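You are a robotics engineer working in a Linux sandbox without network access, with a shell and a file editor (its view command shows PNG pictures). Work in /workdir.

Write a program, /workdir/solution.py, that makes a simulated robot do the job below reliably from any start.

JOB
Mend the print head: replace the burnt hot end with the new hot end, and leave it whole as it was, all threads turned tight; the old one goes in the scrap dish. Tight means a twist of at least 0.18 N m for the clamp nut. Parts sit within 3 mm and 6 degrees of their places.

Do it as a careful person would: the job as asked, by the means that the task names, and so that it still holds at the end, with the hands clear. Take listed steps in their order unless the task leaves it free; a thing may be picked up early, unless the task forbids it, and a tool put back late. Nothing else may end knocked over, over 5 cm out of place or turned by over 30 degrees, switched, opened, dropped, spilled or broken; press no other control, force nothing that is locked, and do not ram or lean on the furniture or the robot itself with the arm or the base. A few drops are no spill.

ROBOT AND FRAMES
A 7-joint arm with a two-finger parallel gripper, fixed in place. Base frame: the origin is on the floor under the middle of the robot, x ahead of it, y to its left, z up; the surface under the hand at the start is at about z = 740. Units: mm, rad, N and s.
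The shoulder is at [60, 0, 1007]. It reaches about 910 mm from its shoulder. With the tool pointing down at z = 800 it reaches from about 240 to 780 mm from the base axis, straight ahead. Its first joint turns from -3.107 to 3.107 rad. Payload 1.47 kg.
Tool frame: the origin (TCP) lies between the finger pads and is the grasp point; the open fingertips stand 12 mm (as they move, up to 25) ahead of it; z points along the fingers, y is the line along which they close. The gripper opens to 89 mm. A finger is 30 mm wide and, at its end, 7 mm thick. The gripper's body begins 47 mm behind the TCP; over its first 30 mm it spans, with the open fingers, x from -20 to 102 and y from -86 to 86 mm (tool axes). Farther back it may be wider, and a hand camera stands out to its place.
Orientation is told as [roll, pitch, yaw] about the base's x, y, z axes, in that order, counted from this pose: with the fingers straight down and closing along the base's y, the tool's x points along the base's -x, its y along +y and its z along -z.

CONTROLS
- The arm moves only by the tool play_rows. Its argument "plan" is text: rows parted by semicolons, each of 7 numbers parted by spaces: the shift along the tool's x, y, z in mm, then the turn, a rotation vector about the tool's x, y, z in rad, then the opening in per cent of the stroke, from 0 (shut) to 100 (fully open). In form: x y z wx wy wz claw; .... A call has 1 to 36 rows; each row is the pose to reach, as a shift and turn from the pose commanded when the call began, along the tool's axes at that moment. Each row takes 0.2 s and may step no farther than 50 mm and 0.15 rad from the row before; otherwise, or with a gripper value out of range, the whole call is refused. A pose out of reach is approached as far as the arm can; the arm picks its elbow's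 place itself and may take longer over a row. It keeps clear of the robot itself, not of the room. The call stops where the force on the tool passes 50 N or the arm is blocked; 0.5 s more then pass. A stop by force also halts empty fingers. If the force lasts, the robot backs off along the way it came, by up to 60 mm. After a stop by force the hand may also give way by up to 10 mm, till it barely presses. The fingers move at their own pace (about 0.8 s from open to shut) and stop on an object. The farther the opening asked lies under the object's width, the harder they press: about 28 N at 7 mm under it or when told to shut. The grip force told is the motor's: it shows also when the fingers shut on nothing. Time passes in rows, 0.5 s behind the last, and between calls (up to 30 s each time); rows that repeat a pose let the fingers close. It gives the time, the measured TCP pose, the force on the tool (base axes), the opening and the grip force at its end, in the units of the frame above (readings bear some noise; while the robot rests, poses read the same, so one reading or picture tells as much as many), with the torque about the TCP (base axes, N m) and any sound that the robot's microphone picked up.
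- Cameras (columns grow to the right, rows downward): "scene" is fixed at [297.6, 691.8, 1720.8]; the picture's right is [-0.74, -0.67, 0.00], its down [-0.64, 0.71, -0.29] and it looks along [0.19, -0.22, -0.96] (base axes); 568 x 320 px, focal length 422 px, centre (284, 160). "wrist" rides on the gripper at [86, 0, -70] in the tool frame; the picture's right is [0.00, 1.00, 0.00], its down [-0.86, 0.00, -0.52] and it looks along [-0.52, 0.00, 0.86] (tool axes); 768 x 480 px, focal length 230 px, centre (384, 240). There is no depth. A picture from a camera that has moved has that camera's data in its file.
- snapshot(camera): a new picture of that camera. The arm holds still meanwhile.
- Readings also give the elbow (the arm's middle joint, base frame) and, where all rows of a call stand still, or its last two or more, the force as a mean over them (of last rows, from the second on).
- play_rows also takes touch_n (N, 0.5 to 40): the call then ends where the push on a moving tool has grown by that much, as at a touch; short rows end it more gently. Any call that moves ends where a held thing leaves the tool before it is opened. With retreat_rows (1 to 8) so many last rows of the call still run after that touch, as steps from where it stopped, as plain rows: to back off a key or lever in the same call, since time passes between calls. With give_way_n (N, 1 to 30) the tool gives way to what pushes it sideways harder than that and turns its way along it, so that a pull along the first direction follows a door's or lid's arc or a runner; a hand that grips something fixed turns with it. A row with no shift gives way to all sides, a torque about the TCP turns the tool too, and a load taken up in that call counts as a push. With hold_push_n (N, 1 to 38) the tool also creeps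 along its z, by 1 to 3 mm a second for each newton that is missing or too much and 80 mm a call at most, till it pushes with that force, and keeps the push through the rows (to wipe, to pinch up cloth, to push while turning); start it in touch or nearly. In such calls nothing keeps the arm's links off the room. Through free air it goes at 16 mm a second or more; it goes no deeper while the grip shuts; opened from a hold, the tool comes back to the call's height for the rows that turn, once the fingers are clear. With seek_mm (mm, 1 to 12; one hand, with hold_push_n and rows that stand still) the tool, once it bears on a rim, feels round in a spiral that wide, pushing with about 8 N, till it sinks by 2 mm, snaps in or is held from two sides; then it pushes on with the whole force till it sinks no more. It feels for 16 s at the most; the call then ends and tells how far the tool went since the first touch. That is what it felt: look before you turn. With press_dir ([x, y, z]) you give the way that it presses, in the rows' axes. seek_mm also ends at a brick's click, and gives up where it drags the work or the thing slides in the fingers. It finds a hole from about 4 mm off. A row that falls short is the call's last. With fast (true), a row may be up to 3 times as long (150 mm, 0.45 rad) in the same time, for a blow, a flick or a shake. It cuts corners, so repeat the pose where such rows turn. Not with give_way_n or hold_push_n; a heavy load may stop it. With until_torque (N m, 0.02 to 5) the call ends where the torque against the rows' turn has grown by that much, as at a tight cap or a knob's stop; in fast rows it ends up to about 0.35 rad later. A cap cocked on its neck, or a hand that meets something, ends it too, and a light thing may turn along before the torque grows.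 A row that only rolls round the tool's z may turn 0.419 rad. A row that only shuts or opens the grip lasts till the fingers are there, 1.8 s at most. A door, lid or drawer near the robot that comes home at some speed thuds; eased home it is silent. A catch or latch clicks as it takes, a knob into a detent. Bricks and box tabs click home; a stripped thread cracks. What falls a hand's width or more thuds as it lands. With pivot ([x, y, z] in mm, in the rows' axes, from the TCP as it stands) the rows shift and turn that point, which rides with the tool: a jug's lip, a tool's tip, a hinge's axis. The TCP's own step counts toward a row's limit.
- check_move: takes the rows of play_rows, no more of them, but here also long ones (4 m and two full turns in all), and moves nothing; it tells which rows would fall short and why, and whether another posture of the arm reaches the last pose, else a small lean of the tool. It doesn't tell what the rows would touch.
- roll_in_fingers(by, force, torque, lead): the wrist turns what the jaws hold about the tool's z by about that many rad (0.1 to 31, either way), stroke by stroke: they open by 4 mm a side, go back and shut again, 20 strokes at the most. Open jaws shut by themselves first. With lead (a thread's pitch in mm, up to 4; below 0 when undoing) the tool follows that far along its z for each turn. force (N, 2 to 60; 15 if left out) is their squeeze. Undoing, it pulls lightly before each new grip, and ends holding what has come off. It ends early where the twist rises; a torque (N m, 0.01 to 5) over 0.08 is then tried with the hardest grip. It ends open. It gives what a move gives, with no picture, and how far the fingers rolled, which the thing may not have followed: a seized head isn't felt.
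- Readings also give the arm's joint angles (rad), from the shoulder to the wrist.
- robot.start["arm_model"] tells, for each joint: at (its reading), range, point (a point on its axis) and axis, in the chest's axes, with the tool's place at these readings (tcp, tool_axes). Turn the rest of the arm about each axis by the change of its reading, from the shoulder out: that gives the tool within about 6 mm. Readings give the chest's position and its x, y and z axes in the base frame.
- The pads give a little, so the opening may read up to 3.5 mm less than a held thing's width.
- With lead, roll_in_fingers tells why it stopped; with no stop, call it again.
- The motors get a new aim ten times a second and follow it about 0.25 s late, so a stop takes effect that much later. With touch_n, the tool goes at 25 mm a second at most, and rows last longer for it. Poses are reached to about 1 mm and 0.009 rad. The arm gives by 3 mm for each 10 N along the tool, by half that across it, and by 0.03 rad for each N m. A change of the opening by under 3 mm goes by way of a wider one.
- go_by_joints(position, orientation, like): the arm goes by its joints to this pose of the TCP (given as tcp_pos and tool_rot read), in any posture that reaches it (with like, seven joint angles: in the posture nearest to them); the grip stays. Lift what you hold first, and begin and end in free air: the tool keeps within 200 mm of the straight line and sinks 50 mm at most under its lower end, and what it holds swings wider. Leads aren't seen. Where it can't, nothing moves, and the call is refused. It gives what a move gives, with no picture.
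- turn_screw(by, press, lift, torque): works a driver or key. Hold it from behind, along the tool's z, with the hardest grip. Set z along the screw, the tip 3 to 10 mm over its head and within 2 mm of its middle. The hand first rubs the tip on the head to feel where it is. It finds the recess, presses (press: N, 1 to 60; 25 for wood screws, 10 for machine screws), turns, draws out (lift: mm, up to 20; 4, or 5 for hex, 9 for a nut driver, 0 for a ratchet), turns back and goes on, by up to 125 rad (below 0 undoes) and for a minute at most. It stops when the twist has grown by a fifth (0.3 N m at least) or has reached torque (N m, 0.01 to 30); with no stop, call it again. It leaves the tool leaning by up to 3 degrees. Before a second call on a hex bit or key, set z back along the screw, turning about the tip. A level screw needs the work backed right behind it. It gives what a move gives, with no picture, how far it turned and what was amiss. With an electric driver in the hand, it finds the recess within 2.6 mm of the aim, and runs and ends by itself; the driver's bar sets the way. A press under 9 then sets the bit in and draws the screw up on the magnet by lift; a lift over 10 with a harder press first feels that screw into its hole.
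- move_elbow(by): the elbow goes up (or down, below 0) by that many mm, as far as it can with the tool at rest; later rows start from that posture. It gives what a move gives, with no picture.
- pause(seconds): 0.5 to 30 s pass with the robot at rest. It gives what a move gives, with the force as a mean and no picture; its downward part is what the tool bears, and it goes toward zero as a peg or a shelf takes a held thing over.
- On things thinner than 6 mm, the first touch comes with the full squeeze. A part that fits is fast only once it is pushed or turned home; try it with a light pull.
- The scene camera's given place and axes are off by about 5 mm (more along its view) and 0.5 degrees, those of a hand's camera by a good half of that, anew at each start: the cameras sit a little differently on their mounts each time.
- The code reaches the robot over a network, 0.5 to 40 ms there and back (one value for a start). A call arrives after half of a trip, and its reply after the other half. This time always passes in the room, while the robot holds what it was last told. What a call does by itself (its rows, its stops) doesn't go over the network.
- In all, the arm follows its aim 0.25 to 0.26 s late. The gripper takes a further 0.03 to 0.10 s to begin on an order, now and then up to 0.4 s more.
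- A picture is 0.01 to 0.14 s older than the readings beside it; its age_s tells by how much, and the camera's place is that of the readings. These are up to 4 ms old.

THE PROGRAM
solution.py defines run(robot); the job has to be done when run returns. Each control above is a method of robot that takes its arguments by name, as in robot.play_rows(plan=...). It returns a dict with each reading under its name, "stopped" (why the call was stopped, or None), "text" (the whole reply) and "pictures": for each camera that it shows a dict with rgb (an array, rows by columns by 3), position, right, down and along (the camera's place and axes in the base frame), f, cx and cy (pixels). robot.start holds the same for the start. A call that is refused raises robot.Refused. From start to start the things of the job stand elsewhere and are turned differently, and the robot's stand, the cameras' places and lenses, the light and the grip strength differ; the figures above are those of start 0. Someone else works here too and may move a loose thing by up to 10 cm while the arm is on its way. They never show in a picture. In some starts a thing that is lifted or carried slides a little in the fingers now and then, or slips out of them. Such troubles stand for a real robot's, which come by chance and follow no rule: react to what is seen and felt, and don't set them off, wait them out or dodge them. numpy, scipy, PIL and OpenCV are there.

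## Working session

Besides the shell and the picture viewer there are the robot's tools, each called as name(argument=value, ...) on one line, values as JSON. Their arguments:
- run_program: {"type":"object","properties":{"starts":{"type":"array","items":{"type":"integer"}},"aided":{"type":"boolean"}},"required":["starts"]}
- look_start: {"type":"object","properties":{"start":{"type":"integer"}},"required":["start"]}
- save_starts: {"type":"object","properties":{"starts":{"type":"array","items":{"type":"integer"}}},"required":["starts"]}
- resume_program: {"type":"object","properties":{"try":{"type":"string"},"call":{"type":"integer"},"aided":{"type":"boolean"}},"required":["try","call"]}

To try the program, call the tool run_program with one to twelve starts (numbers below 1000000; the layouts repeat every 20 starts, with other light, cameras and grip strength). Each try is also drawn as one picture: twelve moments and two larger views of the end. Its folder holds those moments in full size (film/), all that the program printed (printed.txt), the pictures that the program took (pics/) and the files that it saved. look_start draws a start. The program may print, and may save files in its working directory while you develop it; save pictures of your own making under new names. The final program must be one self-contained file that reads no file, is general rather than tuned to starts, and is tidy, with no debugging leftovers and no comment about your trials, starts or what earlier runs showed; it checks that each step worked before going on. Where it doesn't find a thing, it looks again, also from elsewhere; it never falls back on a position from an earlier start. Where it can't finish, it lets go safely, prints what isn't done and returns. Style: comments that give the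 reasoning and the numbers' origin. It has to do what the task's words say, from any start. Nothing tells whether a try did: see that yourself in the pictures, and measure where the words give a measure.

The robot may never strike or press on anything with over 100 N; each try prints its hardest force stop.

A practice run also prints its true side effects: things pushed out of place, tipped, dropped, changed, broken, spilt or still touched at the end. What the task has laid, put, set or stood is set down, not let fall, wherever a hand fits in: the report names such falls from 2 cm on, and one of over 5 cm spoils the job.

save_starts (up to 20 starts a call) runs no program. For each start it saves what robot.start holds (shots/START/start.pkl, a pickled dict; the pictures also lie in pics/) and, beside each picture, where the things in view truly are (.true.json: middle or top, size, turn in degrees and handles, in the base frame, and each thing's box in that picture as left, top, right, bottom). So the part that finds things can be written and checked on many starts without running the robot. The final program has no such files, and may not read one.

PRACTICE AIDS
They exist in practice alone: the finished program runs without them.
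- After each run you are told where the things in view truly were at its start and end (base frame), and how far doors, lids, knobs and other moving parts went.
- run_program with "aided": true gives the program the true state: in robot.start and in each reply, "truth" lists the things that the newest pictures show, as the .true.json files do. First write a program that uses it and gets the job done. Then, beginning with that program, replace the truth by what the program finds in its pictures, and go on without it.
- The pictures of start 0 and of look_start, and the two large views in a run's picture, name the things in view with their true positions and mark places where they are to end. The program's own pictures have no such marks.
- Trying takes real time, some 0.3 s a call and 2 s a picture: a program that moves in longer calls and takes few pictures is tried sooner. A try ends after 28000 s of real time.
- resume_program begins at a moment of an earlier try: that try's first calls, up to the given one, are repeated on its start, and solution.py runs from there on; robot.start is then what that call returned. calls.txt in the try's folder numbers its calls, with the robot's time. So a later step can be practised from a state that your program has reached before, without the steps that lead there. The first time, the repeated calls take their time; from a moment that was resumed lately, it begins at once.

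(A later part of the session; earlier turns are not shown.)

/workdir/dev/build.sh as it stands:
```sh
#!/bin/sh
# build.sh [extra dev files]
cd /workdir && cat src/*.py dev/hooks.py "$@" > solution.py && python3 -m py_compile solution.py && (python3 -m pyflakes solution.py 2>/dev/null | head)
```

```bash
cd /workdir && cat src/f_scene.py
```

```text
# ------------------------------------------------------------------ the scene

TABLE_Z = 740.0  # from the robot's description
CARRY = 34.0  # a carried part's height over bare table: it clears the dish, wherever that has been put
LOOKOUT = 320.0  # clear of the leaflets, which stand 265 high
SURE = 0.5  # the share of its edges that a thing must show to count as seen
LEDGES = (0, 12, 20, 32, 44)  # heights at which a fallen part may lie: table, base, plate, hot end, bar
SHAKES = [*np.diag([6, 6, 8, 0.5, 0.5, 0.4]), *-np.diag([6, 6, 8, 0.5, 0.5, 0.4]),
          *np.outer([1, 2, 3], [0, 0, 0, 0, 0, math.pi / 2])]
FLIPS = math.pi * np.eye(6)[3:5]
THREAD = 5.8  # a nut's height over its seat where the thread begins, at 1 mm a turn
TWIST = 0.36  # N m: twice the 0.18 asked, since a turn ends on a peak of the twist, not on its mean


class Thing:
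    """Something to be found. It looks the same again after turning by `period` (0: it is round)."""

    def __init__(self, name, model, period, marks=()):
        self.name, self.model, self.period, self.marks = name, model, period, marks
        self.corners = np.vstack([prism.corners for prism in model])
        self.centre, self.size = model[0].corners.mean(0), round(np.abs(self.corners[:, :2]).max())
        self.pose = None  # where it was last seen
        self.fitted = False


class Hold:
    """A way to take a part: the fingers close over `width` along the y axis of `pose`, in the part's frame.

    The pads can bear as far as `length` along x and `height` along z, but for a `gap`: that is
    so wide either way of the middle, and reaches up to that z.
    """

    def __init__(self, pose, width, length, height, gap=(0, 0)):
        self.pose, self.width, self.sizes = pose, width, 2 * np.array([length, width / 2, height])
        self.steps = max(1.5, length / 16), max(1.5, height / 8)
        face, self.tips = (self.spots(length + more, height + more) for more in (0, 15))
        self.face = face[(np.abs(face[:, 0]) >= gap[0]) | (face[:, 2] > gap[1])]

    def spots(self, *halves):
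        xs, zs = (step * np.arange(-(half // step), half // step + 1) for half, step in zip(halves, self.steps))
        return lattice(xs, 0, zs)

    def cover(self, axes):
        """How well (0 to 1) a pad with these axes covers the face, for each spot of its tip in `tips`."""
        x, _, z = ((self.face - self.tips[:, None]) @ axes).transpose(2, 0, 1)
        area = ((np.abs(x) < 14) & (z < -0.5) & (z > -34)).sum(1) * np.prod(self.steps)
        whole = len(self.face) * np.prod(self.steps)
        # A pad's corner 7.5 deep is the least that holds; a strip of 30 by 13 is ample.
        return np.where(area < min(0.4 * whole, 55), 0, np.minimum(area / min(0.7 * whole, 400), 1))


class Part(Thing):
    """A part of the head.

    holds: the ways to take it, the one for fitting first. seat: its pose in the
    stand's frame. entry: its height over the seat where it first meets its pins.
    tip: the fingertips' height over its foot in fitting. room: the radius of
    table that it and the fingers need.
    """

    def __init__(self, name, model, period, holds, seat, entry, tip, room, marks=()):
        super().__init__(name, model, period, marks)
        self.holds, self.seat, self.entry, self.tip, self.room = holds, seat, entry, tip, room
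        self.width, self.fitted = holds[0].width, True
        self.misses = 0  # grips that failed since it was last set down

    def underside(self, pose):
        """The direction in its own frame that would point down once it had settled from this pose."""
        down = -pose[2, :3]
        if not self.period and abs(down[2]) < 0.7:
            return down * [1, 1, 0] / math.hypot(*down[:2])
        return np.sign(down) * np.eye(3)[np.abs(down).argmax()]

    def spins(self, pose):
        """Turns about its own axis that leave it looking the same, up to half a turn."""
        if self.period:
            return np.arange(0, 3.1, self.period)
        return math.atan2(pose[2, 1], pose[2, 0]) + np.arange(0, 3.1, math.pi / 6)  # the level diameter first

    def turns_to_go(self, down):
        """How many quarter turns in the fingers bring it upright from lying on this side."""
        if abs(down[2]) > 0.7:
            return 0 if down[2] < 0 else 2
        return 1 if abs(down[0]) > 0.7 or self.period < 2 else 2  # a long part must go by way of its end

    def settled(self, pose, down=None):
        """The pose, turned the least way till this direction points down, and set on the table."""
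        down = self.underside(pose) if down is None else down
        pose = about(apply(pose, self.centre), turning(pose[:3, :3] @ down, -UP)) @ pose
        return raised(pose, TABLE_Z - apply(pose, self.corners)[:, 2].min())

    def near(self, pose, other, within):
        corners = self.model[0].corners
        return np.linalg.norm(apply(pose, corners) - apply(other, corners), axis=1).max() < within


class Scene:
    """What is known of the things on the table, and the ways of looking for them."""

    def __init__(self, robot):
        self.robot, self.hand = robot, Hand(robot)
        half = math.pi
        self.stand, self.dish = Thing('stand', STAND, 2 * half), Thing('scrap dish', DISH, half)
        rolled = nudge([0, 0, 0, half / 2, 0, 0])  # to close on top and bottom
        # The cowl is hollow and has a notch in either side. It must rise 36 to clear the nuts inside it.
        holds = [Hold(flat(z=21), 56, 63, 21, (16, 0)), Hold(flat(z=21) @ rolled, 42, 63, 28, (40, 28))]
        self.cowl = Part('cowl', COWL, half, holds, flat(z=18), 36, 16, 82, GRILLE)
        self.fan = Part('fan', FAN, half / 2, [Hold(flat(z=5), 40, 20, 5)], flat(z=40), 8, 2, 50)
        # A nut is 9 thick at its rim and 14 at its boss.
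        holds = [Hold(flat(z=9.4), 26, 2, 4.6), Hold(flat(z=8.2) @ rolled, 11.5, 10, 10)]
        self.nuts = [Part(f'{name} nut', NUT, 0, holds, flat(x, z=40), 11, 3, 42, BOSS)
                     for name, x in (('first', -STUD_X), ('second', STUD_X))]
        holds = [Hold(flat(z=4), 46, 58, 4), Hold(flat(z=4) @ rolled, 8, 58, 23, (36, 23))]
        self.bar = Part('clamp bar', BAR, half, holds, flat(z=32), 19, 2, 76)
        # A hot end is taken by its heat sink, or from nozzle to tube's end.
        # With the fingertips any lower than 7.5, the knuckles would meet the studs.
        holds = [Hold(flat(z=7, yaw=-half / 2), 30, 17, 7), Hold(flat(0, -10, 7), 79, 2, 2)]
        self.burnt, self.new = (Part(f'{name} hot end', model, 2 * half, holds, flat(z=18), 9, 7.5, 65)
                                for name, model in (('burnt', BURNT_HOT_END), ('new', NEW_HOT_END)))
        self.new.fitted = False
        self.things = [self.stand, self.dish, self.cowl, self.fan, *self.nuts, self.bar, self.burnt, self.new]
        self.held = None  # the part in the fingers,
        self.grasp = None  # its pose in the tool's frame,
        self.pinched = None  # the opening that it leaves,
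        self.down = None  # and the side on which that grip can set it down
        self.grid = self.free = None  # a map of the bare table round the stand

    def place_of(self, thing):
        if thing is self.held:
            return self.hand.pose @ self.grasp
        return self.stand.pose @ thing.seat if thing.fitted and self.stand.pose is not None else thing.pose

    def others(self, thing):
        """All else whose place is known, as things that may hide it or be in the way."""
        return [(other.model, self.place_of(other)) for other in self.things
                if other is not thing and self.place_of(other) is not None]

    def footprints(self, margin, but=None):
        """Which points of the map lie under a known thing, or within a margin of it."""
        return Relief(self.others(but), self.grid, margin).heights[::CELL, ::CELL] > TABLE_Z

    def unknown(self, least):
        """Where the map shows neither table nor a known thing, in patches of at least that radius."""
        return ndimage.binary_opening(~(self.free | self.footprints(18)), iterations=least // CELL)

    def distances(self, point):
        return np.linalg.norm(self.grid[..., :2] - point[:2], axis=-1)

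    def relief(self, part, margin, least=0.0):
        """All that is in this part's way. What is unknown may be a spare pillar, 34 high, or the table's near end."""
        unknown = self.unknown(8) & ~(self.unknown(32) & (self.distances(self.hand.shoulder) < 430))
        return Relief(self.others(part), self.grid, margin,
                      np.where(ndimage.binary_opening(unknown, iterations=2), 40, least))

    def leaflets(self):
        """A relief of where a leaflet may stand: any wide unknown patch."""
        return Relief([], self.grid, 10, LOOKOUT * self.unknown(32))

    def rests(self, part):
        """Whether the part lies on the table, on whichever side."""
        return not part.fitted and part.near(part.pose, part.settled(part.pose), 1)

    def on_table(self, part):
        """Whether it lies there the right way up."""
        return self.rests(part) and part.pose[2, 2] > 0.9

    def crowded(self, part):
        """Whether something stands in the room that the part and the fingers need."""
        return self.footprints(0, but=part)[self.distances(part.pose[:, 3]) < part.room].any()

    def in_dish(self, part):
        """Whether the part is down in the dish, which is 114 by 74 inside."""
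        x, y, z = apply(inverse(self.dish.pose) @ self.place_of(part), part.model[0].corners).T
        return np.abs(x).max() < 60 and np.abs(y).max() < 40 and z.min() < 9

    # ----------------------------------------------------------------- moving

    def check_hold(self):
        if self.held and self.hand.opening < self.pinched - 6:
            part = self.held
            part.pose, self.held = self.place_of(part), None
            raise Mishap(f'the {part.name} slipped out of the fingers')

    def feel(self, target, step=5.0, touch=4.0):
        """Go straight to the target, ready to stop; true if something was touched on the way."""
        stopped = self.hand.go(target, step, touch_n=touch)['stopped']
        self.check_hold()
        return bool(stopped)

    def low_path(self, target):
        """Poses that take the held part to above the target, just over all that is in its way.

        So a part that slips falls too little to tumble or to roll off.
        """
        hand, part = self.hand, self.held
        relief = self.relief(part, 14, CARRY - 8)
        hull = lattice(*np.linspace(part.corners.min(0), part.corners.max(0), 9).T)
        points = np.vstack([apply(self.grasp, hull), hand_points(self.pinched, self.pinched)])
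        path = [hand.aim, *hand.route(hand.aim, target, 15)]
        spare = 20 if part is self.cowl else 8  # the cowl can sink 12 in the fingers and still be held
        least = [pose[2, 3] + spare - relief.clearance(apply(pose, points)) for pose in path]
        least[0], least[-1] = max(least[0], hand.aim[2, 3]), max(least[-1], target[2, 3])
        rows = np.arange(len(path))
        # The arm cuts corners: so each height holds a row longer either way, and then slopes by 12 a row.
        levels = (least - 12 * np.maximum(np.abs(rows[:, None] - rows) - 1, 0)).max(1)
        path = [hand.pulled_in(raised(pose, level - pose[2, 3])) for pose, level in zip(path, levels)]
        return hand.line(hand.aim, path[0], 15) + path + path[-1:]

    def flight_level(self):
        """The empty hand's height in flight: 50 over the head (60 high) or a part that stands on end."""
        tops = [apply(pose, model[0].corners)[:, 2].max() for model, pose in self.others(self.held)]
        return max([TABLE_Z + 60, *tops]) + 50

    def fly(self, target, opening=None):
        """Go up, across and down to a pose in free air."""
        hand, target, points = self.hand, self.hand.pulled_in(target), hand_points(20, 20)
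        sag = max(-(points @ pose[2, :3]).min() for pose in (hand.aim, target))  # 25, but for a leaning camera
        level = self.flight_level() + max(0, sag - 25)
        if hand.flipped() or hand.contorted() and not self.held:
            hand.elbow_up(TABLE_Z + LOOKOUT)
        if gap(hand.aim, target) > 12 or turn_between(hand.aim, target) > 0.2 or opening not in (None, hand.asked):
            reply = hand.follow(self.low_path(target)) if self.held else hand.fly(target, level, opening)
            self.check_hold()
            if reply['stopped'] or hand.flipped():
                raise Mishap(f'the arm did not arrive as planned: {reply["stopped"] or "its wrist has flipped"}')
        if np.linalg.norm(target[:3, 3] - hand.aim[:3, 3]) < 1.5:
            return
        if target[2, 3] > min(level - 10, hand.aim[2, 3]):
            hand.go(target, 35)
            self.check_hold()
        elif self.feel(target):
            raise Mishap('something is in the way', self.stand, self.dish)

    def look_from(self, pose, opening=FULL_OPEN):
        self.fly(pose, None if self.held else opening)
        return self.hand.look()

    # ---------------------------------------------------------- the first look

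    def survey(self):
        """Find the head, true up the hand camera on it, map the table, and find the loose things."""
        hand = self.hand
        view = View(self.robot.start['pictures']['wrist'], hand.mount, hand.pose, hand.opening)
        hand.elbow_up(TABLE_Z + LOOKOUT)
        # The room is not known yet, so the hand looks round by turning on the spot.
        for wrist_angle in (-1.57, 0, 1.57, 2.7) * 2:
            scene = View(self.robot.snapshot(camera='scene')['pictures']['scene'])
            for view in (view, scene):
                head = self.spot_stand(view, view.pose, 650)
                if head is not None and self.study_head(head):
                    return
            view = self.look_from(hand.upright([*hand.aim[:2, 3], TABLE_Z + LOOKOUT], wrist_angle))
        raise Stuck('the print head is nowhere to be seen')

    def lookouts(self):
        """High poses that see all the table twice over. They keep near the stand: there are walls farther off."""
        for aside, wrist_angles in ((100, (-2.4, -0.8, 0.8, 2.4)), (-150, (1.57, 0, -1.57))):
            for wrist_angle in wrist_angles:
                yield self.hand.upright(self.stand.pose[:3, 3] + LOOKOUT * UP, wrist_angle) @ flat(aside)

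    def stand_model(self):
        return HEAD if self.cowl.fitted else OPEN_HEAD if self.bar.fitted else STAND

    def spot_stand(self, view, centre, half):
        """The stand's likeliest pose in one view, going by its topmost big part; None if there is none."""
        model, best, most = self.stand_model(), None, 0.35
        for guess in candidates([view], model[:1], TABLE_Z, centre[:2, 3], half, math.pi, count=4):
            for turn in (0, math.pi):
                pose = fit([view], model, guess @ flat(yaw=turn), reaches=(6, 4, 3, 2))
                share, count = agreement([view], model, pose)
                # Nobody turns it round: once known, it keeps its front.
                facing = self.stand.pose is None or pose[:2, 0] @ self.stand.pose[:2, 0] > 0
                if share > most and count > 60 and facing:
                    best, most = pose, share
        return best

    def study_head(self, head):
        """Look at the head from all round. False if it isn't there or moves meanwhile."""
        hand, views = self.hand, []
        # Two views from high up, 150 to either side: a drawing on the leaflet can't pass in both.
        # Then three close ones. Turns, shifts and heights together tell the camera's mount.
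        for height, wrist_angle, aside in ((LOOKOUT, -1.57, 150), (LOOKOUT, 1.57, 150), (130, 1.57, 0),
                                           (130, 0.0, -30), (130, -1.57, 30)):
            view = self.look_from(hand.upright(head[:3, 3] + height * UP, wrist_angle) @ flat(aside))
            fits = [fit([view], HEAD, head @ flat(yaw=turn), (30, 30, 5, 0, 0, 1), (12, 8, 5, 3, 2, 2))
                    for turn in ((0,) if len(views) > 2 else (0, math.pi))]
            seen = max(fits, key=lambda pose: agreement([view], HEAD, pose, within=1.5)[0])
            if agreement([view], HEAD, seen, within=1.5)[0] < 0.45 or gap(seen, head) > 25:
                return False
            head = laid(seen, TABLE_Z)
            views.append(view)
        head = fit(views, HEAD, head, reaches=(10, 8, 5, 3, 2, 2), calibrate=True)
        if min(agreement([view], HEAD, head)[0] for view in views) < 0.4:
            return False
        hand.mount = inverse(views[0].told) @ views[0].pose
        self.stand.pose = head
        self.grid = level_grid(head[:2, 3], 440, CELL, TABLE_Z)
        self.free = np.zeros(self.grid.shape[:2], bool)
        for view in views[:2]:
            self.map_table(view)
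        for thing in (self.dish, self.new):
            if not any(self.pick_out(view, thing, head) for view in views[:2]):
                self.search(thing)
        return True

    def map_table(self, view):
        """Enter what this view shows of the table; the ring round the stand tells what table looks like."""
        distance = self.distances(self.stand.pose[:, 3])
        ring = (distance > 105) & (distance < 150)
        bare, seen = bare_table(view, self.grid, ring, self.others(None))
        if seen[ring].mean() > 0.3:
            self.free[seen] = bare[seen]

    def bare_share(self, pose, inner, outer):
        """How much of a ring round this pose is bare table."""
        distance = self.distances(pose[:, 3])
        ring = (distance >= inner) & (distance < outer)
        return self.free[ring].mean() if ring.any() else 0.0

    # ---------------------------------------------------------- finding things

    def measure(self, view, thing, spread=ON_TABLE, least=SURE):
        """The thing's pose near its supposed place, or None if the view doesn't show it there."""
        others, guess, best = self.others(thing), self.place_of(thing), None
        for x, y in ((0, 0), (5, 0), (-5, 0), (0, 5), (0, -5)):  # ribs and fins can trap a fit
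            pose = fit([view], thing.model, frame(guess[:3, :3] @ [x, y, 0] * [1, 1, 0]) @ guess, spread, others=others)
            share, count = agreement([view], thing.model, pose, others)
            if share > least and count >= 12:
                best, least = pose, share
            if least > 0.8:
                break
        return best

    def remeasure(self, view, thing):
        """Take a loose thing's pose from this view. Returns how far it has moved, endless if it isn't there."""
        pose = self.measure(view, thing)
        if pose is None:
            return math.inf
        shift, thing.pose = gap(pose, thing.pose), pose
        return shift

    def guesses(self, views, thing, centre, half, levels, count):
        """Likely poses of the thing round a centre: level ones and, if it may have fallen, those on edge."""
        ways = [(thing.model, thing.period, np.eye(4))]
        if isinstance(thing, Part) and thing.pose is not None:
            for down in np.eye(3)[:1 + (thing.period > 2)]:  # a nut or the fan has only one kind of edge
                pose = raised(thing.settled(frame(-thing.centre), down), -TABLE_Z)
                x, y, z = apply(pose, thing.model[0].corners).max(0)
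                top = z if thing.period else 0.8 * z  # a wheel's bulk lies under its crest
                if np.ptp(thing.corners @ down) < 2.4 * 2 * max(x, y):  # too slender to land on end otherwise
                    ways.append(([Prism(centred(2 * x, 2 * y), 0, top, thing.model[0].tone)], math.pi, pose))
        others = self.others(thing)
        support = Relief(others, self.grid, thing.size)
        return [guess @ pose for model, period, pose in ways for level in levels for guess in candidates(
            views, model, TABLE_Z + level, centre[:2, 3], half, period, others, count, support)]

    def best_match(self, views, thing, guesses, spread):
        """The pose that fits best of those reached from the guesses, or None."""
        others, fits = self.others(thing), []
        twins = [pose for model, pose in others if np.array_equal(model[0].outline, thing.model[0].outline)]
        # The spare nuts lie where the first look showed no table.
        spares = self.relief(thing, 0) if thing in self.nuts else None
        support = Relief(others, self.grid, thing.size)

        def weigh(guess):
            pose = fit(views, thing.model, guess, spread, (10, 6, 4, 3, 2, 2), others)
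            share, count = agreement(views, thing.model, pose, others, lenders=others)
            marked, marks = agreement(views, thing.marks, pose, [*others, (thing.model, pose)])
            taken = any(np.linalg.norm(pose[:3, 3] - twin[:3, 3]) < 12 for twin in twins)
            corners = apply(pose, thing.corners)
            absurd = (corners[:, 2].min() < TABLE_Z - 8 or support.clearance(corners) > 10
                      or spares and spares.clearance(apply(pose, [thing.centre])) < -20)
            # By number as well as share, each beyond what clutter gives; the faint marks get less.
            score = count * (share - 0.4) + marks * (marked - 0.3)
            if spread is ANY_WAY:  # where the outline is the same either way up, the likelier way wins
                score *= 1 + 0.1 * thing.near(pose, thing.settled(pose), 3) + 0.04 * (pose[2, 2] > 0)
            if not taken and not absurd:
                fits.append((score, share, pose))
                fits.sort(key=lambda entry: -entry[0])

        def vary(leaders, moves):
            unlike = [pose for i, (_, _, pose) in enumerate(fits)
                      if not any(thing.near(pose, better, 3) for _, _, better in fits[:i])]
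            for pose in unlike[:leaders]:
                for move in moves:
                    weigh(pose @ about(thing.centre, nudge(move)))

        for guess in guesses:
            weigh(guess)
        # A fallen part may lie aslant, or with a patch on a like colour, or the other way up.
        for leaders in (4, 2, 1) if spread is ANY_WAY else ():
            if fits and fits[0][1] < 0.75:
                vary(leaders, SHAKES)
            vary(leaders, FLIPS)
        return next((pose for score, share, pose in fits if share > SURE and score > 4 * len(views)), None)

    def pick_out(self, view, thing, centre):
        """Seek the thing on the table in one view from afar; true if it is found."""
        if thing is self.stand:
            pose = self.spot_stand(view, thing.pose, 200)
        else:
            # The leaflet's drawings have no table round them.
            guesses = [guess for guess in self.guesses([view], thing, centre, 440, [0], 8)
                       if self.bare_share(guess, thing.size + 10, thing.size + 40) > 0.25]
            pose = self.best_match([view], thing, guesses, ON_TABLE)
        if pose is not None:
            thing.pose, thing.fitted = pose, False
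        return pose is not None

    def look_round(self, thing):
        """Seek the thing from three sides of its supposed place; true if it is found.

        Glare or a finger spoils only one of the views, and together they tell
        how high and how aslant a fallen part lies.
        """
        hand, centre = self.hand, self.place_of(thing)
        # From the far side the camera stays nearly overhead, away from the leaflet.
        sides = sorted(((-2.0, 30), (0.0, -20), (2.0, 30)), reverse=hand.wrist > 0)
        over = [*apply(centre, thing.centre)[:2], self.flight_level() + 40]
        views = [self.look_from(hand.upright(over, wrist_angle) @ flat(aside)) for wrist_angle, aside in sides]
        model = self.stand_model()
        stand = fit(views, model, self.stand.pose)
        if agreement(views, model, stand)[0] < 0.8:
            spotted = (self.spot_stand(view, self.stand.pose, 200) for view in views)
            stand = max([stand, *(fit(views, model, pose) for pose in spotted if pose is not None)],
                        key=lambda pose: agreement(views, model, pose)[0])
        share, count = agreement(views, model, stand)
        if share > SURE and count > 150:
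            self.stand.pose = stand
        if thing is self.stand:
            return share > SURE
        loose = thing is not self.dish
        guesses = self.guesses(views, thing, centre, 170, LEDGES if loose else [0], 6 if thing in self.nuts else 3)
        if loose:
            seat = self.stand.pose @ thing.seat
            guesses += [centre, seat, raised(seat, thing.entry)]
        pose = self.best_match(views, thing, guesses, ANY_WAY if loose else ON_TABLE)
        if pose is not None:
            thing.pose = pose
            if loose:
                self.sort_out(thing)
        return pose is not None

    def sort_out(self, part):
        """Tell from a part's pose whether it is in its seat or rests on the table; else it lies astray."""
        pose, seat = part.pose, self.stand.pose @ part.seat
        if part in (self.burnt, self.new) and pose[2, 2] < 0:  # a hot end's two faces are alike
            pose = pose @ about(part.centre, nudge([0, 0, 0, 0, math.pi, 0]))
        turn = yaw_of(seat) - yaw_of(pose)
        if pose[2, 2] > 0.5:  # of its like turns, the one nearest to that in the head
            pose = pose @ flat(yaw=turn - (wrap(turn, part.period) if part.period else 0))
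        if part in self.nuts:  # it may sit anywhere along the thread
            seat = raised(seat, np.clip(pose[2, 3] - seat[2, 3], 0, THREAD))
        part.fitted = part.near(pose, seat, 3.5)
        part.pose = part.settled(pose) if part.near(pose, part.settled(pose), 3.5) else pose

    def search(self, thing):
        """Find a thing that isn't where it should be: first round that place, then from all the lookouts."""
        if self.place_of(thing) is not None and self.look_round(thing):
            return
        for lookout in self.lookouts():
            view = self.look_from(lookout)
            if thing.pose is None:  # later, fallen parts would get onto the map
                self.map_table(view)
            if self.pick_out(view, thing, view.pose) and self.look_round(thing):
                return
        raise Stuck(f'the {thing.name} is nowhere to be seen')

    def confirm(self, part):
        """See that a part just let go lies where it was put; else find out where it does."""
        view = self.hand.look()
        if part.fitted:
            self.remeasure(view, self.stand)
            seen = self.measure(view, part)
            there = seen is not None and gap(seen, self.place_of(part)) < 2
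        else:
            there = self.remeasure(view, part) < 12
        if not there:
            self.search(part)
```

```bash
cd /workdir && cat src/g_plan.py; cat dev/hooks.py
```

```text
# --------------------------------------------------------- grips and free places

# pose: the tool's. square: the same without any skew. down: the side on which the part can then be
# set down, in its own frame. final: the grip serves to fit it.
Grip = namedtuple('Grip', 'pose square width opening down final')
LEANS = [nudge([0, 0, 0, 0, lean, 0]) for lean in np.arange(64) * math.pi / 32]


class Planner(Scene):
    """Chooses where to take a part and where to lay it.

    A part in the head or flat on the table is taken from straight above. Else the
    tool leans about the line along which the fingers close: that adds reach, meets
    a fallen part squarely, and lets it be set down a quarter turn on.
    """

    def upright_grip(self, part):
        """The grip that also serves at the part's seat, or None if the arm has none."""
        hand, pose, seat = self.hand, self.place_of(part), self.stand.pose @ part.seat
        lift = part.tip + finger_reach(part.width)
        if not part.period:
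            # A nut on its stud is held 5.8 higher: there the fingers turn above the fan's pins.
            tools = [hand.upright(pose[:3, 3] + (lift + THREAD * part.fitted) * UP, -math.pi / 2)]
        else:
            tools = []
            for turn in yaw_of(part.holds[0].pose) + np.array([0, math.pi]):
                here, there = (tool_pose(p[:3, 3] + lift * UP, yaw_of(p) + turn) for p in (pose, seat))
                if max(abs(hand.wrist_angle(here)), abs(hand.wrist_angle(there))) < WRIST_SWING:
                    tools.append(here)
        for tool in tools:
            if hand.slack(tool) > (1 if part.fitted else 8):
                return Grip(tool, tool, part.width, part.width + 14, -UP, True)
        return None

    def grips(self, part, pose, yaws=(0,), margin=8):
        """The ways to take the part at this pose, best first: one for each pair of faces and way round.

        The fingers may come askew by one of the `yaws`; the pads square the part as they shut.
        A clash, or a quarter turn that is left to do, costs 30 points; all else only a few.
        """
        hand, tight, wide, leaflets = self.hand, self.relief(part, 1), self.relief(part, margin), self.leaflets()

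        def rate(hold, face, axes, skew):
            """With the tool turned like that: the best spot for each side that the part could be laid on."""
            square, reach = face @ axes, finger_reach(hold.width)
            tool = about(face[:3, 3], skew) @ square
            across = tool[:3, 1] @ face[:3, :3]
            deeper = hold.width / 2 * abs(tool[:3, 2] @ face[:3, 1])  # so that neither pad covers less
            tool = tool @ flat(z=deeper - reach)
            opening, lean = np.abs(across) @ hold.sizes + 11, tilt_of(tool)
            shifts, corners = hold.tips @ face[:3, :3].T, apply(pose, part.corners) - face[:3, 3]
            usable = hand.reaches(tool, shifts)
            if not usable.any() or opening > FULL_OPEN + 2:
                return
            cover, fingers = hold.cover(axes[:3, :3]), square[:3, 2]
            points = hand_points(hold.width, min(opening, FULL_OPEN))
            # The part may reach 45 in between the fingers; then come their links.
            usable &= ((cover > 0) & (shifts @ fingers - (corners @ fingers).min() < 45)
                       & (shifts[:, 2] + apply(tool, points)[:, 2].min() > TABLE_Z + 1))
            if not usable.any():
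                return
            shifts = shifts[usable]
            room = (wide if lean > 0.5 else tight).clearance(apply(tool, points) + shifts[:, None])
            merit = (4 * np.minimum(room, 1.5) - 30 * (room < -1) + 6 * cover[usable]
                     - 0.06 * np.linalg.norm(shifts, axis=1) - 15 * turn_between(skew, frame())
                     + 2 * self.bare_share(tool @ flat(90), 0, 60))  # a camera over table is far from a leaflet
            points = (points - reach * UP) @ square[:3, :3].T
            for down in (*face[:3, ::2].T[:2], *-face[:3, ::2].T[:2]):
                side, lean_then = down @ pose[:3, :3], math.acos(np.clip(fingers @ down, -1, 1))
                # Where a fingertip reaches the table first, the part has the last few millimetres to go alone.
                drop = np.maximum((points @ down).max() + 1 + shifts @ down - (corners @ down).max(), 0)
                daring = lean > 0.5 and down[2] > -0.3  # a turn over can wait for a roomier place
                scores = np.where((drop < 6) & ((room > 1) | (not daring)), merit - drop, -np.inf)
                best = frame(shifts[scores.argmax()])
                if (lean_then < MOST_LEAN and np.isfinite(scores.max())
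                        and (not daring or leaflets.clearance(apply(best @ tool, WRIST)) > 0)):
                    yield (scores.max() - 3 * (lean ** 2 + lean_then ** 2) - 30 * part.turns_to_go(side),
                           Grip(best @ tool, best @ square, hold.width, min(opening, FULL_OPEN), side, False))

        found = []
        for hold, spin, way in itertools.product(part.holds, part.spins(pose), (0, math.pi)):
            face = pose @ flat(yaw=spin) @ hold.pose
            if abs(face[2, 1]) < 0.8:  # else a finger would have to get under the part
                skews = [flat(yaw=yaw) for yaw in yaws]
                if abs(face[2, 1]) > 0.2:  # by a slanting part the lower finger may only fit at half the slant
                    skews.append(turning(face[:3, 1], face[:3, 1] * [1, 1, 0.5]))
                rated = [option for lean in LEANS for skew in skews
                         for option in rate(hold, face, lean @ flat(yaw=way), skew)]
                found += sorted(rated, key=lambda option: option[0])[-1:]
        return [grip for _, grip in sorted(found, key=lambda option: -option[0])]

    def grip_for(self, part):
        """The grip to try next. Each miss passes on to the next best."""
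        if part.fitted or self.on_table(part) and not part.misses:
            grip = self.upright_grip(part)
            if grip and (part.fitted or self.relief(part, 1).clearance(
                    apply(grip.pose, hand_points(grip.width, grip.opening))) > 1):
                return grip
        # Only a lean towards a far part adds reach, so that may have to be taken askew.
        grips = [] if part.fitted else self.grips(part, part.pose) or self.grips(part, part.pose, (-0.4, 0.4))
        if not grips:
            raise Stuck(f'the {part.name} is out of reach')
        return grips[part.misses % len(grips)]

    def backed(self, part, grip, by):
        """The grip's pose, drawn up along the pads till the fingertips are `by` over the part."""
        way = UP - grip.pose[2, 1] * grip.pose[:3, 1]
        way /= np.linalg.norm(way)
        tips = apply(grip.pose, lattice([-15, 15], 0, finger_reach(grip.width)))
        depth = (apply(self.place_of(part), part.model[0].corners) @ way).max() - (tips @ way).min()
        return frame(way * (depth + by)) @ grip.pose

    def free_spots(self, part):
        """The middles of bare patches of table for this part: first those handy to the stand and the arm."""
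        free = np.pad(self.free & ~self.footprints(12, but=part), 1)
        room = CELL * ndimage.distance_transform_edt(free)[1:-1, 1:-1]
        reach, away = self.distances(self.hand.shoulder), self.distances(self.stand.pose[:, 3])
        # What slips mostly lands beside the stand, so a lane stays open round that.
        cost = np.abs(away - 130 - part.room) + 0.3 * np.abs(reach - 450)
        cost[(room < part.room) | (reach < 270) | (reach > 660)] = np.inf
        if part.misses and part.pose is not None:  # where a grip has failed, it would again
            cost[self.distances(part.pose[:, 3]) < 60] = np.inf
        while np.isfinite(cost.min()):
            spot = self.grid.reshape(-1, 3)[cost.argmin()]
            yield spot
            cost[self.distances(spot) < 25] = np.inf

    def parking_place(self, part, turn):
        """A pose on free table for the held part; unless it is upright there, one where it can be turned on."""
        hand, pose = self.hand, part.settled(self.place_of(part), self.down)
        tool, points = pose @ inverse(self.grasp), hand_points(self.pinched, self.pinched + 14)
        tool = raised(tool, max(0, TABLE_Z + 1 - apply(tool, points)[:, 2].min()))
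        wrist, plain, turns = hand.wrist_angle(tool), tilt_of(tool) < 0.3, part.turns_to_go(self.down)
        # The wrist keeps its angle, short of its ends, but for the turn asked. A lean goes sideways.
        sideways = np.outer([-1, 1], [1.0, 1.3, 1.6, 1.9]).ravel()
        angles = ([np.clip(wrist, -2.2, 2.2) + turn] if plain and not turns
                  else sideways[np.abs(sideways - wrist).argsort()])
        relief, leaflets, goals = self.relief(part, 8), self.leaflets(), []
        for spot, angle in itertools.product(self.free_spots(part), angles):
            swing = hand.azimuth(frame(spot)) - hand.azimuth(pose) + wrist - angle
            move = flat(*spot[:2], 0, swing) @ flat(*-apply(pose, part.centre)[:2])
            if plain or (hand.reaches(move @ tool) and relief.clearance(apply(move @ tool, points)) > 0
                         and leaflets.clearance(apply(move @ tool, WRIST)) > 0):
                goals.append(move @ pose)
                if not turns or any(part.turns_to_go(grip.down) < turns
                                    for grip in self.grips(part, goals[-1], margin=14)[:1]):
                    return goals[-1]
            if len(goals) == 160:  # enough thought: it may settle better than planned
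                break
        if not goals:
            raise Stuck(f'there is no free table for the {part.name}')
        return goals[0]



# ---- development logging
import builtins, time as _time, traceback as _tb, pickle, random
_LOG=open('log.txt','w')
_T0=_time.time()
_J=[None]
def log(*a): builtins.print(f'[{_J[0].hand.reply["t"]:.0f}|{_time.time()-_T0:.0f}]' if _J[0] else '',*a,file=_LOG,flush=True)
def print(*a): log('PRINT',*a); builtins.print(*a)
np.set_printoptions(precision=2,suppress=True,linewidth=200)
def desc(p): return 'None' if p is None else f'{p[:3,3]} y{math.degrees(yaw_of(p)):.1f} t{math.degrees(math.acos(np.clip(p[2,2],-1,1))):.1f}'
def extra(rep): return ' | '.join(l[:150] for l in rep['text'].split('\n') if not l.startswith(('t:','tcp_pos','tool_rot','contact_force','chest','elbow','joint','grasp','opening','mean','ft_'))).replace('the force on the tool changed by as much as was asked; the commanded pose now lies on the row\'s line, as far along as the tool got','touch')[:260]
_N=[0]; _TR=[[]]; _VIEWS=[]
class _Rob:
    def __init__(s,r): s.r=r; s.start=r.start; s.Refused=r.Refused
    def __getattr__(s,n):
        f=getattr(s.r,n)
        def g(**k):
            rep=f(**k); _N[0]+=1
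            if n=='snapshot': _TR[0]=rep.get('truth',[])
            elif n!='check_move':
                e=extra(rep)
                if e or VERBOSE or 'hold_push_n' in k: log(f'   #{_N[0]} {n}',{a:b for a,b in k.items() if a not in('plan','like','position','orientation')},rep['tcp_pos'],'F',rep.get('mean force',rep['contact_force']),'o',rep['opening'],'q7',rep['joint angles'][6],e)
            return rep
        return g
VERBOSE=False
_init=Job.__init__
def _i(s,r): _init(s,_Rob(r)); _J[0]=s; random.seed(int(1000*sum(r.start['tcp_pos']))+int(r.start['pictures']['wrist']['rgb'].sum()))
Job.__init__=_i
_look=Hand.look
def _l(s):
    v=_look(s); v.n=_N[0]; j=_J[0]; v.truth=_TR[0]
    cv2.imwrite(f'v{v.n:03d}.png',v.rgb[...,::-1].astype(np.uint8))
    _VIEWS.append(dict(n=v.n,told=v.told,f=v.f,centre=v.centre,tool=s.pose,opening=s.opening,mount=s.mount,truth=_TR[0],held=j.held and j.held.name,grasp=j.grasp,fitted=[t.name for t in j.things if t.fitted],ctx=list(_CTX),places={t.name:(j.place_of(t) if j.stand.pose is not None else None) for t in j.things})); pickle.dump(_VIEWS,open('views.pkl','wb'))
    return v
Hand.look=_l
_NAMES={'stand':'print head stand','cowl':'fan cowl','fan':'cooling fan','first nut':'clamp nut','second nut':'clamp nut'}
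def truth_of(thing,near):
    c=[t for v in _VIEWS[-3:] for t in v['truth'] if t['name']==_NAMES.get(thing.name,thing.name) and 'centre' in t][::-1]
    c=[t for t in _TR[0] if t['name']==_NAMES.get(thing.name,thing.name) and 'centre' in t] or c
    if not c: return ''
    t=min(c,key=lambda t:np.linalg.norm(np.array(t['centre'][:2])-near[:2,3])); p=np.array(t['centre'],float)
    if 'hot' in thing.name: y=math.radians(t['yaw']); p[:2]+=10*np.array([-math.sin(y),math.cos(y)])
    p-=near[:3,2]*{'stand':25.5,'cowl':21,'fan':5,'clamp bar':8,'scrap dish':14}.get(thing.name,7)
    return f'TRUE {p} y{t["yaw"]} t{t["tilt"]}'
_measure=Job.measure
def _m(s,view,thing,spread=ON_TABLE,**k):
    guess=s.place_of(thing); r=_measure(s,view,thing,spread,**k); o=s.others(thing)
    p=r if r is not None else fit([view],thing.model,guess,spread,others=o); a=agreement([view],thing.model,p,o)
    log(f'  pic{view.n} {thing.name}',desc(p),f'd{(inverse(guess)@p)[:3,3]} ag {a[0]:.2f}/{a[1]}','' if r is not None else 'REJECTED',truth_of(thing,p)); return r
Job.measure=_m
_CTX=[]
def _trace(name,after=None):
    f=getattr(Job,name)
    def g(s,*a,**k):
        names=[x.name for x in a if isinstance(x,Thing)]
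        if not after or name=='look_round': log(f'#{_N[0]}',name,*names)
        _CTX.append((name,*names))
        try: r=f(s,*a,**k)
        finally: _CTX.pop()
        if after: log('  ->',name,*names,after(s,r,*a))
        return r
    setattr(Job,name,g)
for _n in('take_off','put_on','scrap','park','unscrew','screw_on','insert'): _trace(_n)
_trace('spot_stand',lambda s,r,*a:desc(r))
_trace('study_head',lambda s,r,*a:f'{r} {desc(s.stand.pose)} mount {s.hand.mount[:3,3]} {1000*Rotation.from_matrix(s.hand.mount[:3,:3]).as_rotvec()}')
_trace('best_match',lambda s,r,v,t,*a:f'{desc(r)} {agreement(v,t.model,r,s.others(t)) if r is not None else ""} {truth_of(t,r if r is not None else s.place_of(t) if s.place_of(t) is not None else flat())}')
_trace('look_round',lambda s,r,t:f'{r} fitted {t.fitted} {desc(s.place_of(t))} stand {desc(s.stand.pose)}')
_trace('set_down',lambda s,r,g:f'{r<13} {r:.1f} lean {math.degrees(tilt_of(s.hand.pose)):.0f} q {np.round(s.hand.reply["joint angles"],1)}')
_trace('take_hold',lambda s,r,t:f'{r} tool {s.hand.pose[:3,3]} lean {math.degrees(tilt_of(s.hand.pose)):.0f} grasp {s.grasp[:3,3]} down {s.down} o {s.pinched} q {np.round(s.hand.reply["joint angles"],1)}')
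_hos=Job.height_over_seat
def _h(s,part):
    e=inverse(s.stand.pose@part.seat)@s.place_of(part); log('   over seat',desc(e),'F',s.hand.force); return _hos(s,part)
Job.height_over_seat=_h
_run=run
def run(robot):
    try: _run(robot)
    except Exception: log(_tb.format_exc()); builtins.print(_tb.format_exc()[-600:])
    j=_J[0]
    if j.free is not None: cv2.imwrite('free.png',(j.free[::-1]*255).astype(np.uint8))
    log('end')
```

```bash
cd /workdir && cat src/h_job.py
```

```text
# -------------------------------------------------------------------- the job

class Job(Planner):
    """The handling of the parts."""

    # ------------------------------------------------------------- picking up

    def hover(self, part):
        """Go to just above the part, wherever it has got to, and measure it from there."""
        confirmed = False
        for _ in range(5):
            grip = self.grip_for(part)
            view = self.look_from(self.backed(part, grip, 22), grip.opening)
            shift = self.remeasure(view, self.stand if part.fitted else part)
            if shift < math.inf and (not part.fitted or self.measure(view, part) is not None):
                if shift < 12:
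                    return
            elif confirmed:  # a search has just found it here, so only this view is poor
                return
            else:
                before = self.place_of(part)
                self.search(part)
                confirmed = gap(before, self.place_of(part)) < 4
        raise Stuck(f'the {part.name} is never where it was just seen')

    def take_hold(self, part):
        """Find the part and shut the fingers on it. True if that grip serves to fit it."""
        hand = self.hand
        self.hover(part)
        grip = self.grip_for(part)
        self.fly(self.backed(part, grip, 8), grip.opening)
        blocked = self.feel(grip.pose) and hand.pose[2, 3] > grip.pose[2, 3] + 3
        # 12 under its width gives the full squeeze, and the pads then read about 0.5 under it.
        if blocked or abs(hand.grip(grip.width - 12)['opening'] - grip.width + 0.5) > 3.5:
            hand.grip(grip.opening)
            raise Mishap(f'the fingers did not get round the {part.name}')
        if self.rests(part):  # the pads have squared it and drawn it to their middle
            middle, across = grip.square[:3, 3], hand.pose[:3, 1] * [1, 1, 0]
            part.pose = (frame(across * ((hand.pose[:3, 3] - middle) @ hand.pose[:3, 1]))
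                         @ about(middle, turning(grip.square[:3, 1] * [1, 1, 0], across)) @ part.pose)
            self.remeasure(hand.look(), part)
        self.grasp, self.pinched, self.down = inverse(hand.pose) @ self.place_of(part), hand.opening, grip.down
        return grip.final and gap(self.place_of(part), hand.pose) < 4

    def lift(self, part):
        """Take the part and draw it off whatever it sits on. True if the grip serves to fit it."""
        hand = self.hand
        try:
            final = self.take_hold(part)
        except Mishap:
            part.misses += 1
            raise
        free, way = self.rests(part), self.place_of(part)[:3, 2]
        if part.fitted and part in self.nuts:
            self.unscrew(part)
        self.held, part.fitted = part, False
        if not free:  # along its own axis, in case it hangs on a pin
            hand.go(frame((way if way[2] > 0.5 else UP) * (part.entry + 6)) @ hand.aim, 5)
            self.check_hold()
        return final

    def pick_up(self, part):
        """End with the part lifted, in a grip that serves to fit it."""
        for _ in range(8):
            if self.lift(part):
                return
            self.park(part, turn=0.5)
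        raise Stuck(f'the {part.name} can not be brought into a good grip')

    # ----------------------------------------------------------- setting down

    def carry_over(self, goal):
        self.fly(raised(goal @ inverse(self.grasp), CARRY))

    def set_down(self, goal):
        """Lower the held part onto the goal. Returns how much too early it touches; endless if it never does."""
        self.carry_over(goal)
        tool = goal @ inverse(self.grasp)
        if self.feel(raised(tool, 15)):  # a part that has swung in the fingers levels out under a firmer push
            touched = self.feel(raised(tool, -9), 2, 8)
        else:
            touched = self.feel(raised(tool, -9), 2, 3)
        return self.place_of(self.held)[2, 3] - goal[2, 3] if touched else math.inf

    def let_go(self, part):
        """Open round the part and rise till the fingertips are clear of it."""
        hand = self.hand
        hand.grip(min(FULL_OPEN, self.pinched + 14))
        self.held, part.misses = None, 0
        top = apply(self.place_of(part), part.model[0].corners)[:, 2].max()
        tips = apply(hand.aim, lattice([-15, 15], 0, finger_reach(self.pinched)))
        hand.go(raised(hand.aim, top + 20 - tips[:, 2].min()), 10)

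    def park(self, part, turn=0.0):
        """Set the held part down on free table."""
        # It may have sunk 12 in the fingers. If it touches earlier still, at place after place, it hangs askew.
        for allowed in (13, 13, 35, 35):
            part.pose = self.parking_place(part, turn)
            if self.set_down(part.pose) < allowed:
                self.let_go(part)
                return self.confirm(part)
            # It met something, or no table: strike that patch off the map.
            self.free &= self.distances(apply(part.pose, part.centre)) > part.room
        raise Stuck(f'the {part.name} can not be set down')

    def take_off(self, part):
        """Move a part from the head to the table, where it is to lie upright and with room all round."""
        for _ in range(8):
            if self.on_table(part) and not self.crowded(part):
                return
            self.lift(part)
            self.park(part)
        raise Stuck(f'the {part.name} does not come to lie upright')

    def dish_pose(self):
        """The held hot end's pose along the middle of the dish's floor, 4 over the table."""
        hand, options = self.hand, []
        for turn in (0, math.pi):
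            # The hot end's middle lies 10 from its holes, towards the nozzle.
            goal = self.dish.pose @ flat(z=4, yaw=math.pi / 2 + turn) @ flat(y=10)
            tool = goal @ inverse(self.grasp)
            if abs(hand.wrist_angle(tool)) < WRIST_SWING:
                # The camera stands out by 100: better over bare table than towards a leaflet.
                options.append((self.bare_share(tool @ flat(110), 0, 80), turn, goal))
        goal = max(options)[2]
        # A far dish is reached by leaning outwards about the hot end's far edge.
        pivot = flat(*goal[:3, 3], hand.azimuth(goal)) @ flat(-15)
        for lean in np.arange(0, 0.4, 0.02):
            leaning = pivot @ nudge([0, 0, 0, 0, -lean, 0]) @ inverse(pivot) @ goal
            if hand.slack(raised(leaning @ inverse(self.grasp), 40)) > 6:
                return leaning
        raise Stuck('the scrap dish is out of reach')

    def scrap(self, part):
        """Move the burnt hot end from the head into the dish."""
        dish = self.dish
        if self.in_dish(part):
            return
        self.pick_up(part)
        self.carry_over(self.dish_pose())
        if self.remeasure(self.hand.look(), dish) == math.inf:
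            self.search(dish)
        if self.set_down(self.dish_pose()) > 13:
            raise Mishap('the burnt hot end does not go down into the dish', dish)
        part.pose = laid(self.place_of(part), TABLE_Z + 4)
        self.let_go(part)
        self.check_scrap()

    def check_scrap(self):
        """See, from above the dish, that the burnt hot end lies in it."""
        if self.remeasure(self.hand.look(), self.dish) == math.inf:
            self.search(self.dish)
        self.confirm(self.burnt)
        if not self.in_dish(self.burnt):
            raise Mishap('the burnt hot end is not in the dish')

    # ---------------------------------------------------------------- fitting

    def seat_pose(self, part):
        """The tool's pose that puts the held part into its seat."""
        seat = self.stand.pose @ part.seat
        if part.period:
            return seat @ inverse(self.grasp)
        tool = self.hand.upright(seat[:3, 3], -math.pi / 2)
        return flat(*seat[:3, 3], yaw_of(tool @ self.grasp)) @ inverse(self.grasp)

    def height_over_seat(self, part):
        return self.place_of(part)[2, 3] - (self.stand.pose @ part.seat)[2, 3]

    def check_view(self, part):
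        """Measure the stand afresh and allow for a part that has sunk between the pads. True if that is seen."""
        view = self.hand.look()
        if self.remeasure(view, self.stand) > 12:
            raise Mishap('the stand is not where it was', self.stand)
        expected, seen = self.place_of(part), self.measure(view, part, (0.1, 0.5, 10, 0, 0, 0.01))
        if seen is not None and abs(seen[2, 3] - expected[2, 3]) > 1.5:
            self.grasp = inverse(self.hand.pose) @ raised(expected, seen[2, 3] - expected[2, 3])
        return seen is not None

    def insert(self, part, depth):
        """Bring the held part down over its pins, to `depth` over its seat.

        The arm lands within about 0.6 mm and the pins catch within about 1 mm:
        so a miss is simply tried again, then a little aside, and by feeling round.
        """
        hand = self.hand
        self.fly(raised(self.seat_pose(part), part.entry + 6))
        for attempt in range(12):
            if not self.check_view(part) and attempt > 2:  # not just glare, then
                raise Mishap(f'the {part.name} has shifted in the fingers')
            aside = flat(yaw=2.4 * attempt)[:2, 0] * (attempt > 2)  # 1 mm, each time another way
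            tool = flat(*aside) @ self.seat_pose(part)
            self.feel(raised(tool, part.entry + 3))
            self.feel(raised(tool, depth - 5), 1.5, 6)
            height = self.height_over_seat(part)
            if height > depth + 1.5 and part not in self.nuts:  # a nut could be slid off its stud
                if height < part.entry - 1.5:  # on the pins, but binding
                    hand.play([hand.aim] * 8, hold_push_n=12, give_way_n=2)
                elif attempt % 4 == 3:
                    hand.play([hand.aim] * 3, hold_push_n=10, seek_mm=3)
                self.check_hold()
                height = self.height_over_seat(part)
            if -3 < height - depth < 1.5:
                return
            hand.go(raised(hand.aim, part.entry + 6 - height), 4)
            self.check_hold()
        raise Mishap(f'the {part.name} does not go onto its pins', self.stand)

    def press_home(self, part):
        """Press with 10 N, for which the arm gives 3 mm; the cowl harder, till it has snapped."""
        hand = self.hand
        for depth in (3, 5, 7):
            hand.play([raised(hand.aim, -depth)] * 3 + [hand.aim])
            if part is not self.cowl or 'snap' in hand.heard:
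                return
        raise Mishap('the cowl does not snap on')

    def put_on(self, part):
        self.pick_up(part)
        self.hand.heard = ''
        if part in self.nuts:
            self.insert(part, THREAD)
            self.held, part.fitted = None, True
            self.screw_on(part)
        else:
            self.insert(part, 0)
            self.press_home(part)
            part.fitted = True
        self.let_go(part)
        self.confirm(part)
        if not part.fitted:
            raise Mishap(f'the {part.name} does not sit in its place')

    # ---------------------------------------------------------------- threads

    def stroke(self, nut, level, way, press, regrip=True):
        """Turn the nut as far as the wrist goes (way 1: on, -1: off), bearing down `press` mm from the level.

        With regrip the fingers first open and go back. Returns the angle turned.
        """
        hand, poses, openings = self.hand, [], []
        start, loose = raised(hand.aim, level - hand.aim[2, 3]), nut.width + 8
        first, last = (-way * WRIST_SWING - hand.wrist) * regrip, way * WRIST_SWING - hand.wrist

        def add(angles, down, opening):
            poses.extend(start @ flat(z=down, yaw=angle) for angle in angles)
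            openings.extend([opening] * len(angles))

        def between(a, b):  # a row that only rolls may turn 0.419
            return np.linspace(a, b, math.ceil(abs(b - a) / 0.41) + 1)[1:]

        if regrip:
            poses.append(hand.aim)
            openings.append(loose)
            add([0, *between(0, first), first], 0, loose)
            add([first], 0, 0)
        add([first, *between(first, last)], press, 0)
        if hand.play(poses, openings)['stopped'] or abs(hand.opening - nut.width) > 4:
            hand.grip(loose)
            raise Mishap(f'the fingers lost the {nut.name} while turning it')
        return abs(last - first)

    def unscrew(self, nut):
        """Turn the nut in the fingers off its thread."""
        hand = self.hand
        level = hand.aim[2, 3]
        # Bearing down keeps the loose stand from turning along as the nut breaks free.
        turned = self.stroke(nut, level, -1, 2.5, regrip=False)
        while turned < 2 * math.pi * (nut.entry + 1):
            turned += self.stroke(nut, level, -1, 0)
            if turned > 2 * math.pi * (THREAD + 1.2):
                before = hand.aim.copy()
                if not self.feel(raised(before, 4), 1, 4) and hand.force[2] > -3:  # it follows a light pull
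                    foot = level + 4 - nut.tip - finger_reach(nut.width)
                    self.grasp = inverse(hand.pose) @ flat(*hand.pose[:2, 3], foot)
                    return
                hand.go(before)
        raise Stuck(f'the {nut.name} does not come off')

    def screw_on(self, nut):
        """Run the nut down in long strokes, bearing on it lightly, and then tighten it."""
        hand = self.hand
        hand.grip(nut.width + 8)
        hand.go(self.upright_grip(nut).pose, 5)
        level, turned, twists = hand.aim[2, 3], 0, []
        while turned + 2 * WRIST_SWING < 2 * math.pi * (THREAD - 0.3):
            turned += self.stroke(nut, level, 1, 1.4)
        hand.grip(nut.width + 8)
        for _ in range(8):
            hand.go(hand.upright([*self.place_of(nut)[:2, 3], level], -0.5))
            reply = hand.resync(self.robot.roll_in_fingers(by=31, force=15, lead=1, torque=TWIST))
            hand.asked, why = hand.opening, reply['stopped'] or ''
            if 'hold nothing' in why:
                hand.grip(nut.width + 8)
                raise Mishap(f'the {nut.name} is not on its stud')
            slip = re.search(r'about ([\d.]+) N m', why)  # a weak grip slips first, and tells at what twist
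            twists.append(TWIST if 'torque asked for' in why else float(slip[1]) if slip else 0)
            if sum(twist > 0.7 * TWIST for twist in twists) == 2:  # twice, so that no jolt passes for it
                return
        raise Stuck(f'the {nut.name} does not come tight')

    # ------------------------------------------------------------------ steps

    def attempt(self, step, *parts):
        """Do a step; after a mishap, free the hand, find what is lost and begin the step again."""
        lost = []
        for _ in range(12):
            try:
                if self.held:
                    self.park(self.held)
                while lost:
                    self.search(lost[0])
                    lost.pop(0)
                return step(*parts)
            except Mishap as mishap:
                print(f'Trying again: {mishap}.')
                lost = list(dict.fromkeys([*lost, *mishap.lost, *parts]))
        raise Stuck('the same step keeps going wrong')

    def steps(self):
        yield 'find the print head', self.survey
        for part in (self.cowl, self.fan, *self.nuts, self.bar):
            yield f'take off the {part.name}', self.take_off, part
        yield 'put the burnt hot end into the scrap dish', self.scrap, self.burnt
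        for part in (self.new, self.bar, *self.nuts, self.fan, self.cowl):
            yield f'fit the {part.name}', self.put_on, part

    def withdraw(self):
        """Leave with empty, open fingers well above the work."""
        hand = self.hand
        try:
            if self.held:
                self.park(self.held)
        except (Stuck, Mishap) as trouble:
            print(f'While setting down: {trouble}.')
        if self.held:  # at least lower it onto whatever is below
            hand.go(raised(hand.aim, TABLE_Z - 5 - self.place_of(self.held)[2, 3]), 4, touch_n=3)
        hand.grip(min(FULL_OPEN, hand.opening + 8))
        hand.fly(hand.aim, TABLE_Z + 200, FULL_OPEN)


def run(robot):
    job = Job(robot)
    steps = list(job.steps())
    try:
        while steps:
            job.attempt(*steps[0][1:])
            steps.pop(0)
        print('The new hot end is in, the head is whole and tight, and the burnt one is in the scrap dish.')
    except (Stuck, robot.Refused) as trouble:
        print(f'Stopped: {trouble}. Not done: {"; ".join(step[0] for step in steps)}.')
    job.withdraw()
```

```bash
cd /workdir && awk 'length>112 {print FILENAME": "FNR": "length}' src/*.py | wc -l; awk 'length>115 {print FILENAME": "FNR": "length}' src/*.py; cat src/*.py > /tmp/final.py; python3 -m pyflakes /tmp/final.py; python3 -m pycodestyle --max-line-length=120 /tmp/final.py 2>&1 | head -30; cat dev/ed.py
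```

```text
12
src/f_scene.py: 151: 118
src/f_scene.py: 327: 120
python3.13: No module named pycodestyle
def edit(path,*pairs):
    s=open(path).read()
    for p in pairs:
        if len(p)==2:
            assert s.count(p[0])>=1,(path,p[0]); s=s.replace(p[0],p[1])
        else:
            a=s.index(p[0]); b=s.index(p[1],a) if p[1] else len(s); s=s[:a]+p[2]+s[b:]
    open(path,'w').write(s)
python3.13: No module named pyflakes
```

```bash
cd /workdir && dev/build.sh dev/y4.py && echo built
```

```text
built
```

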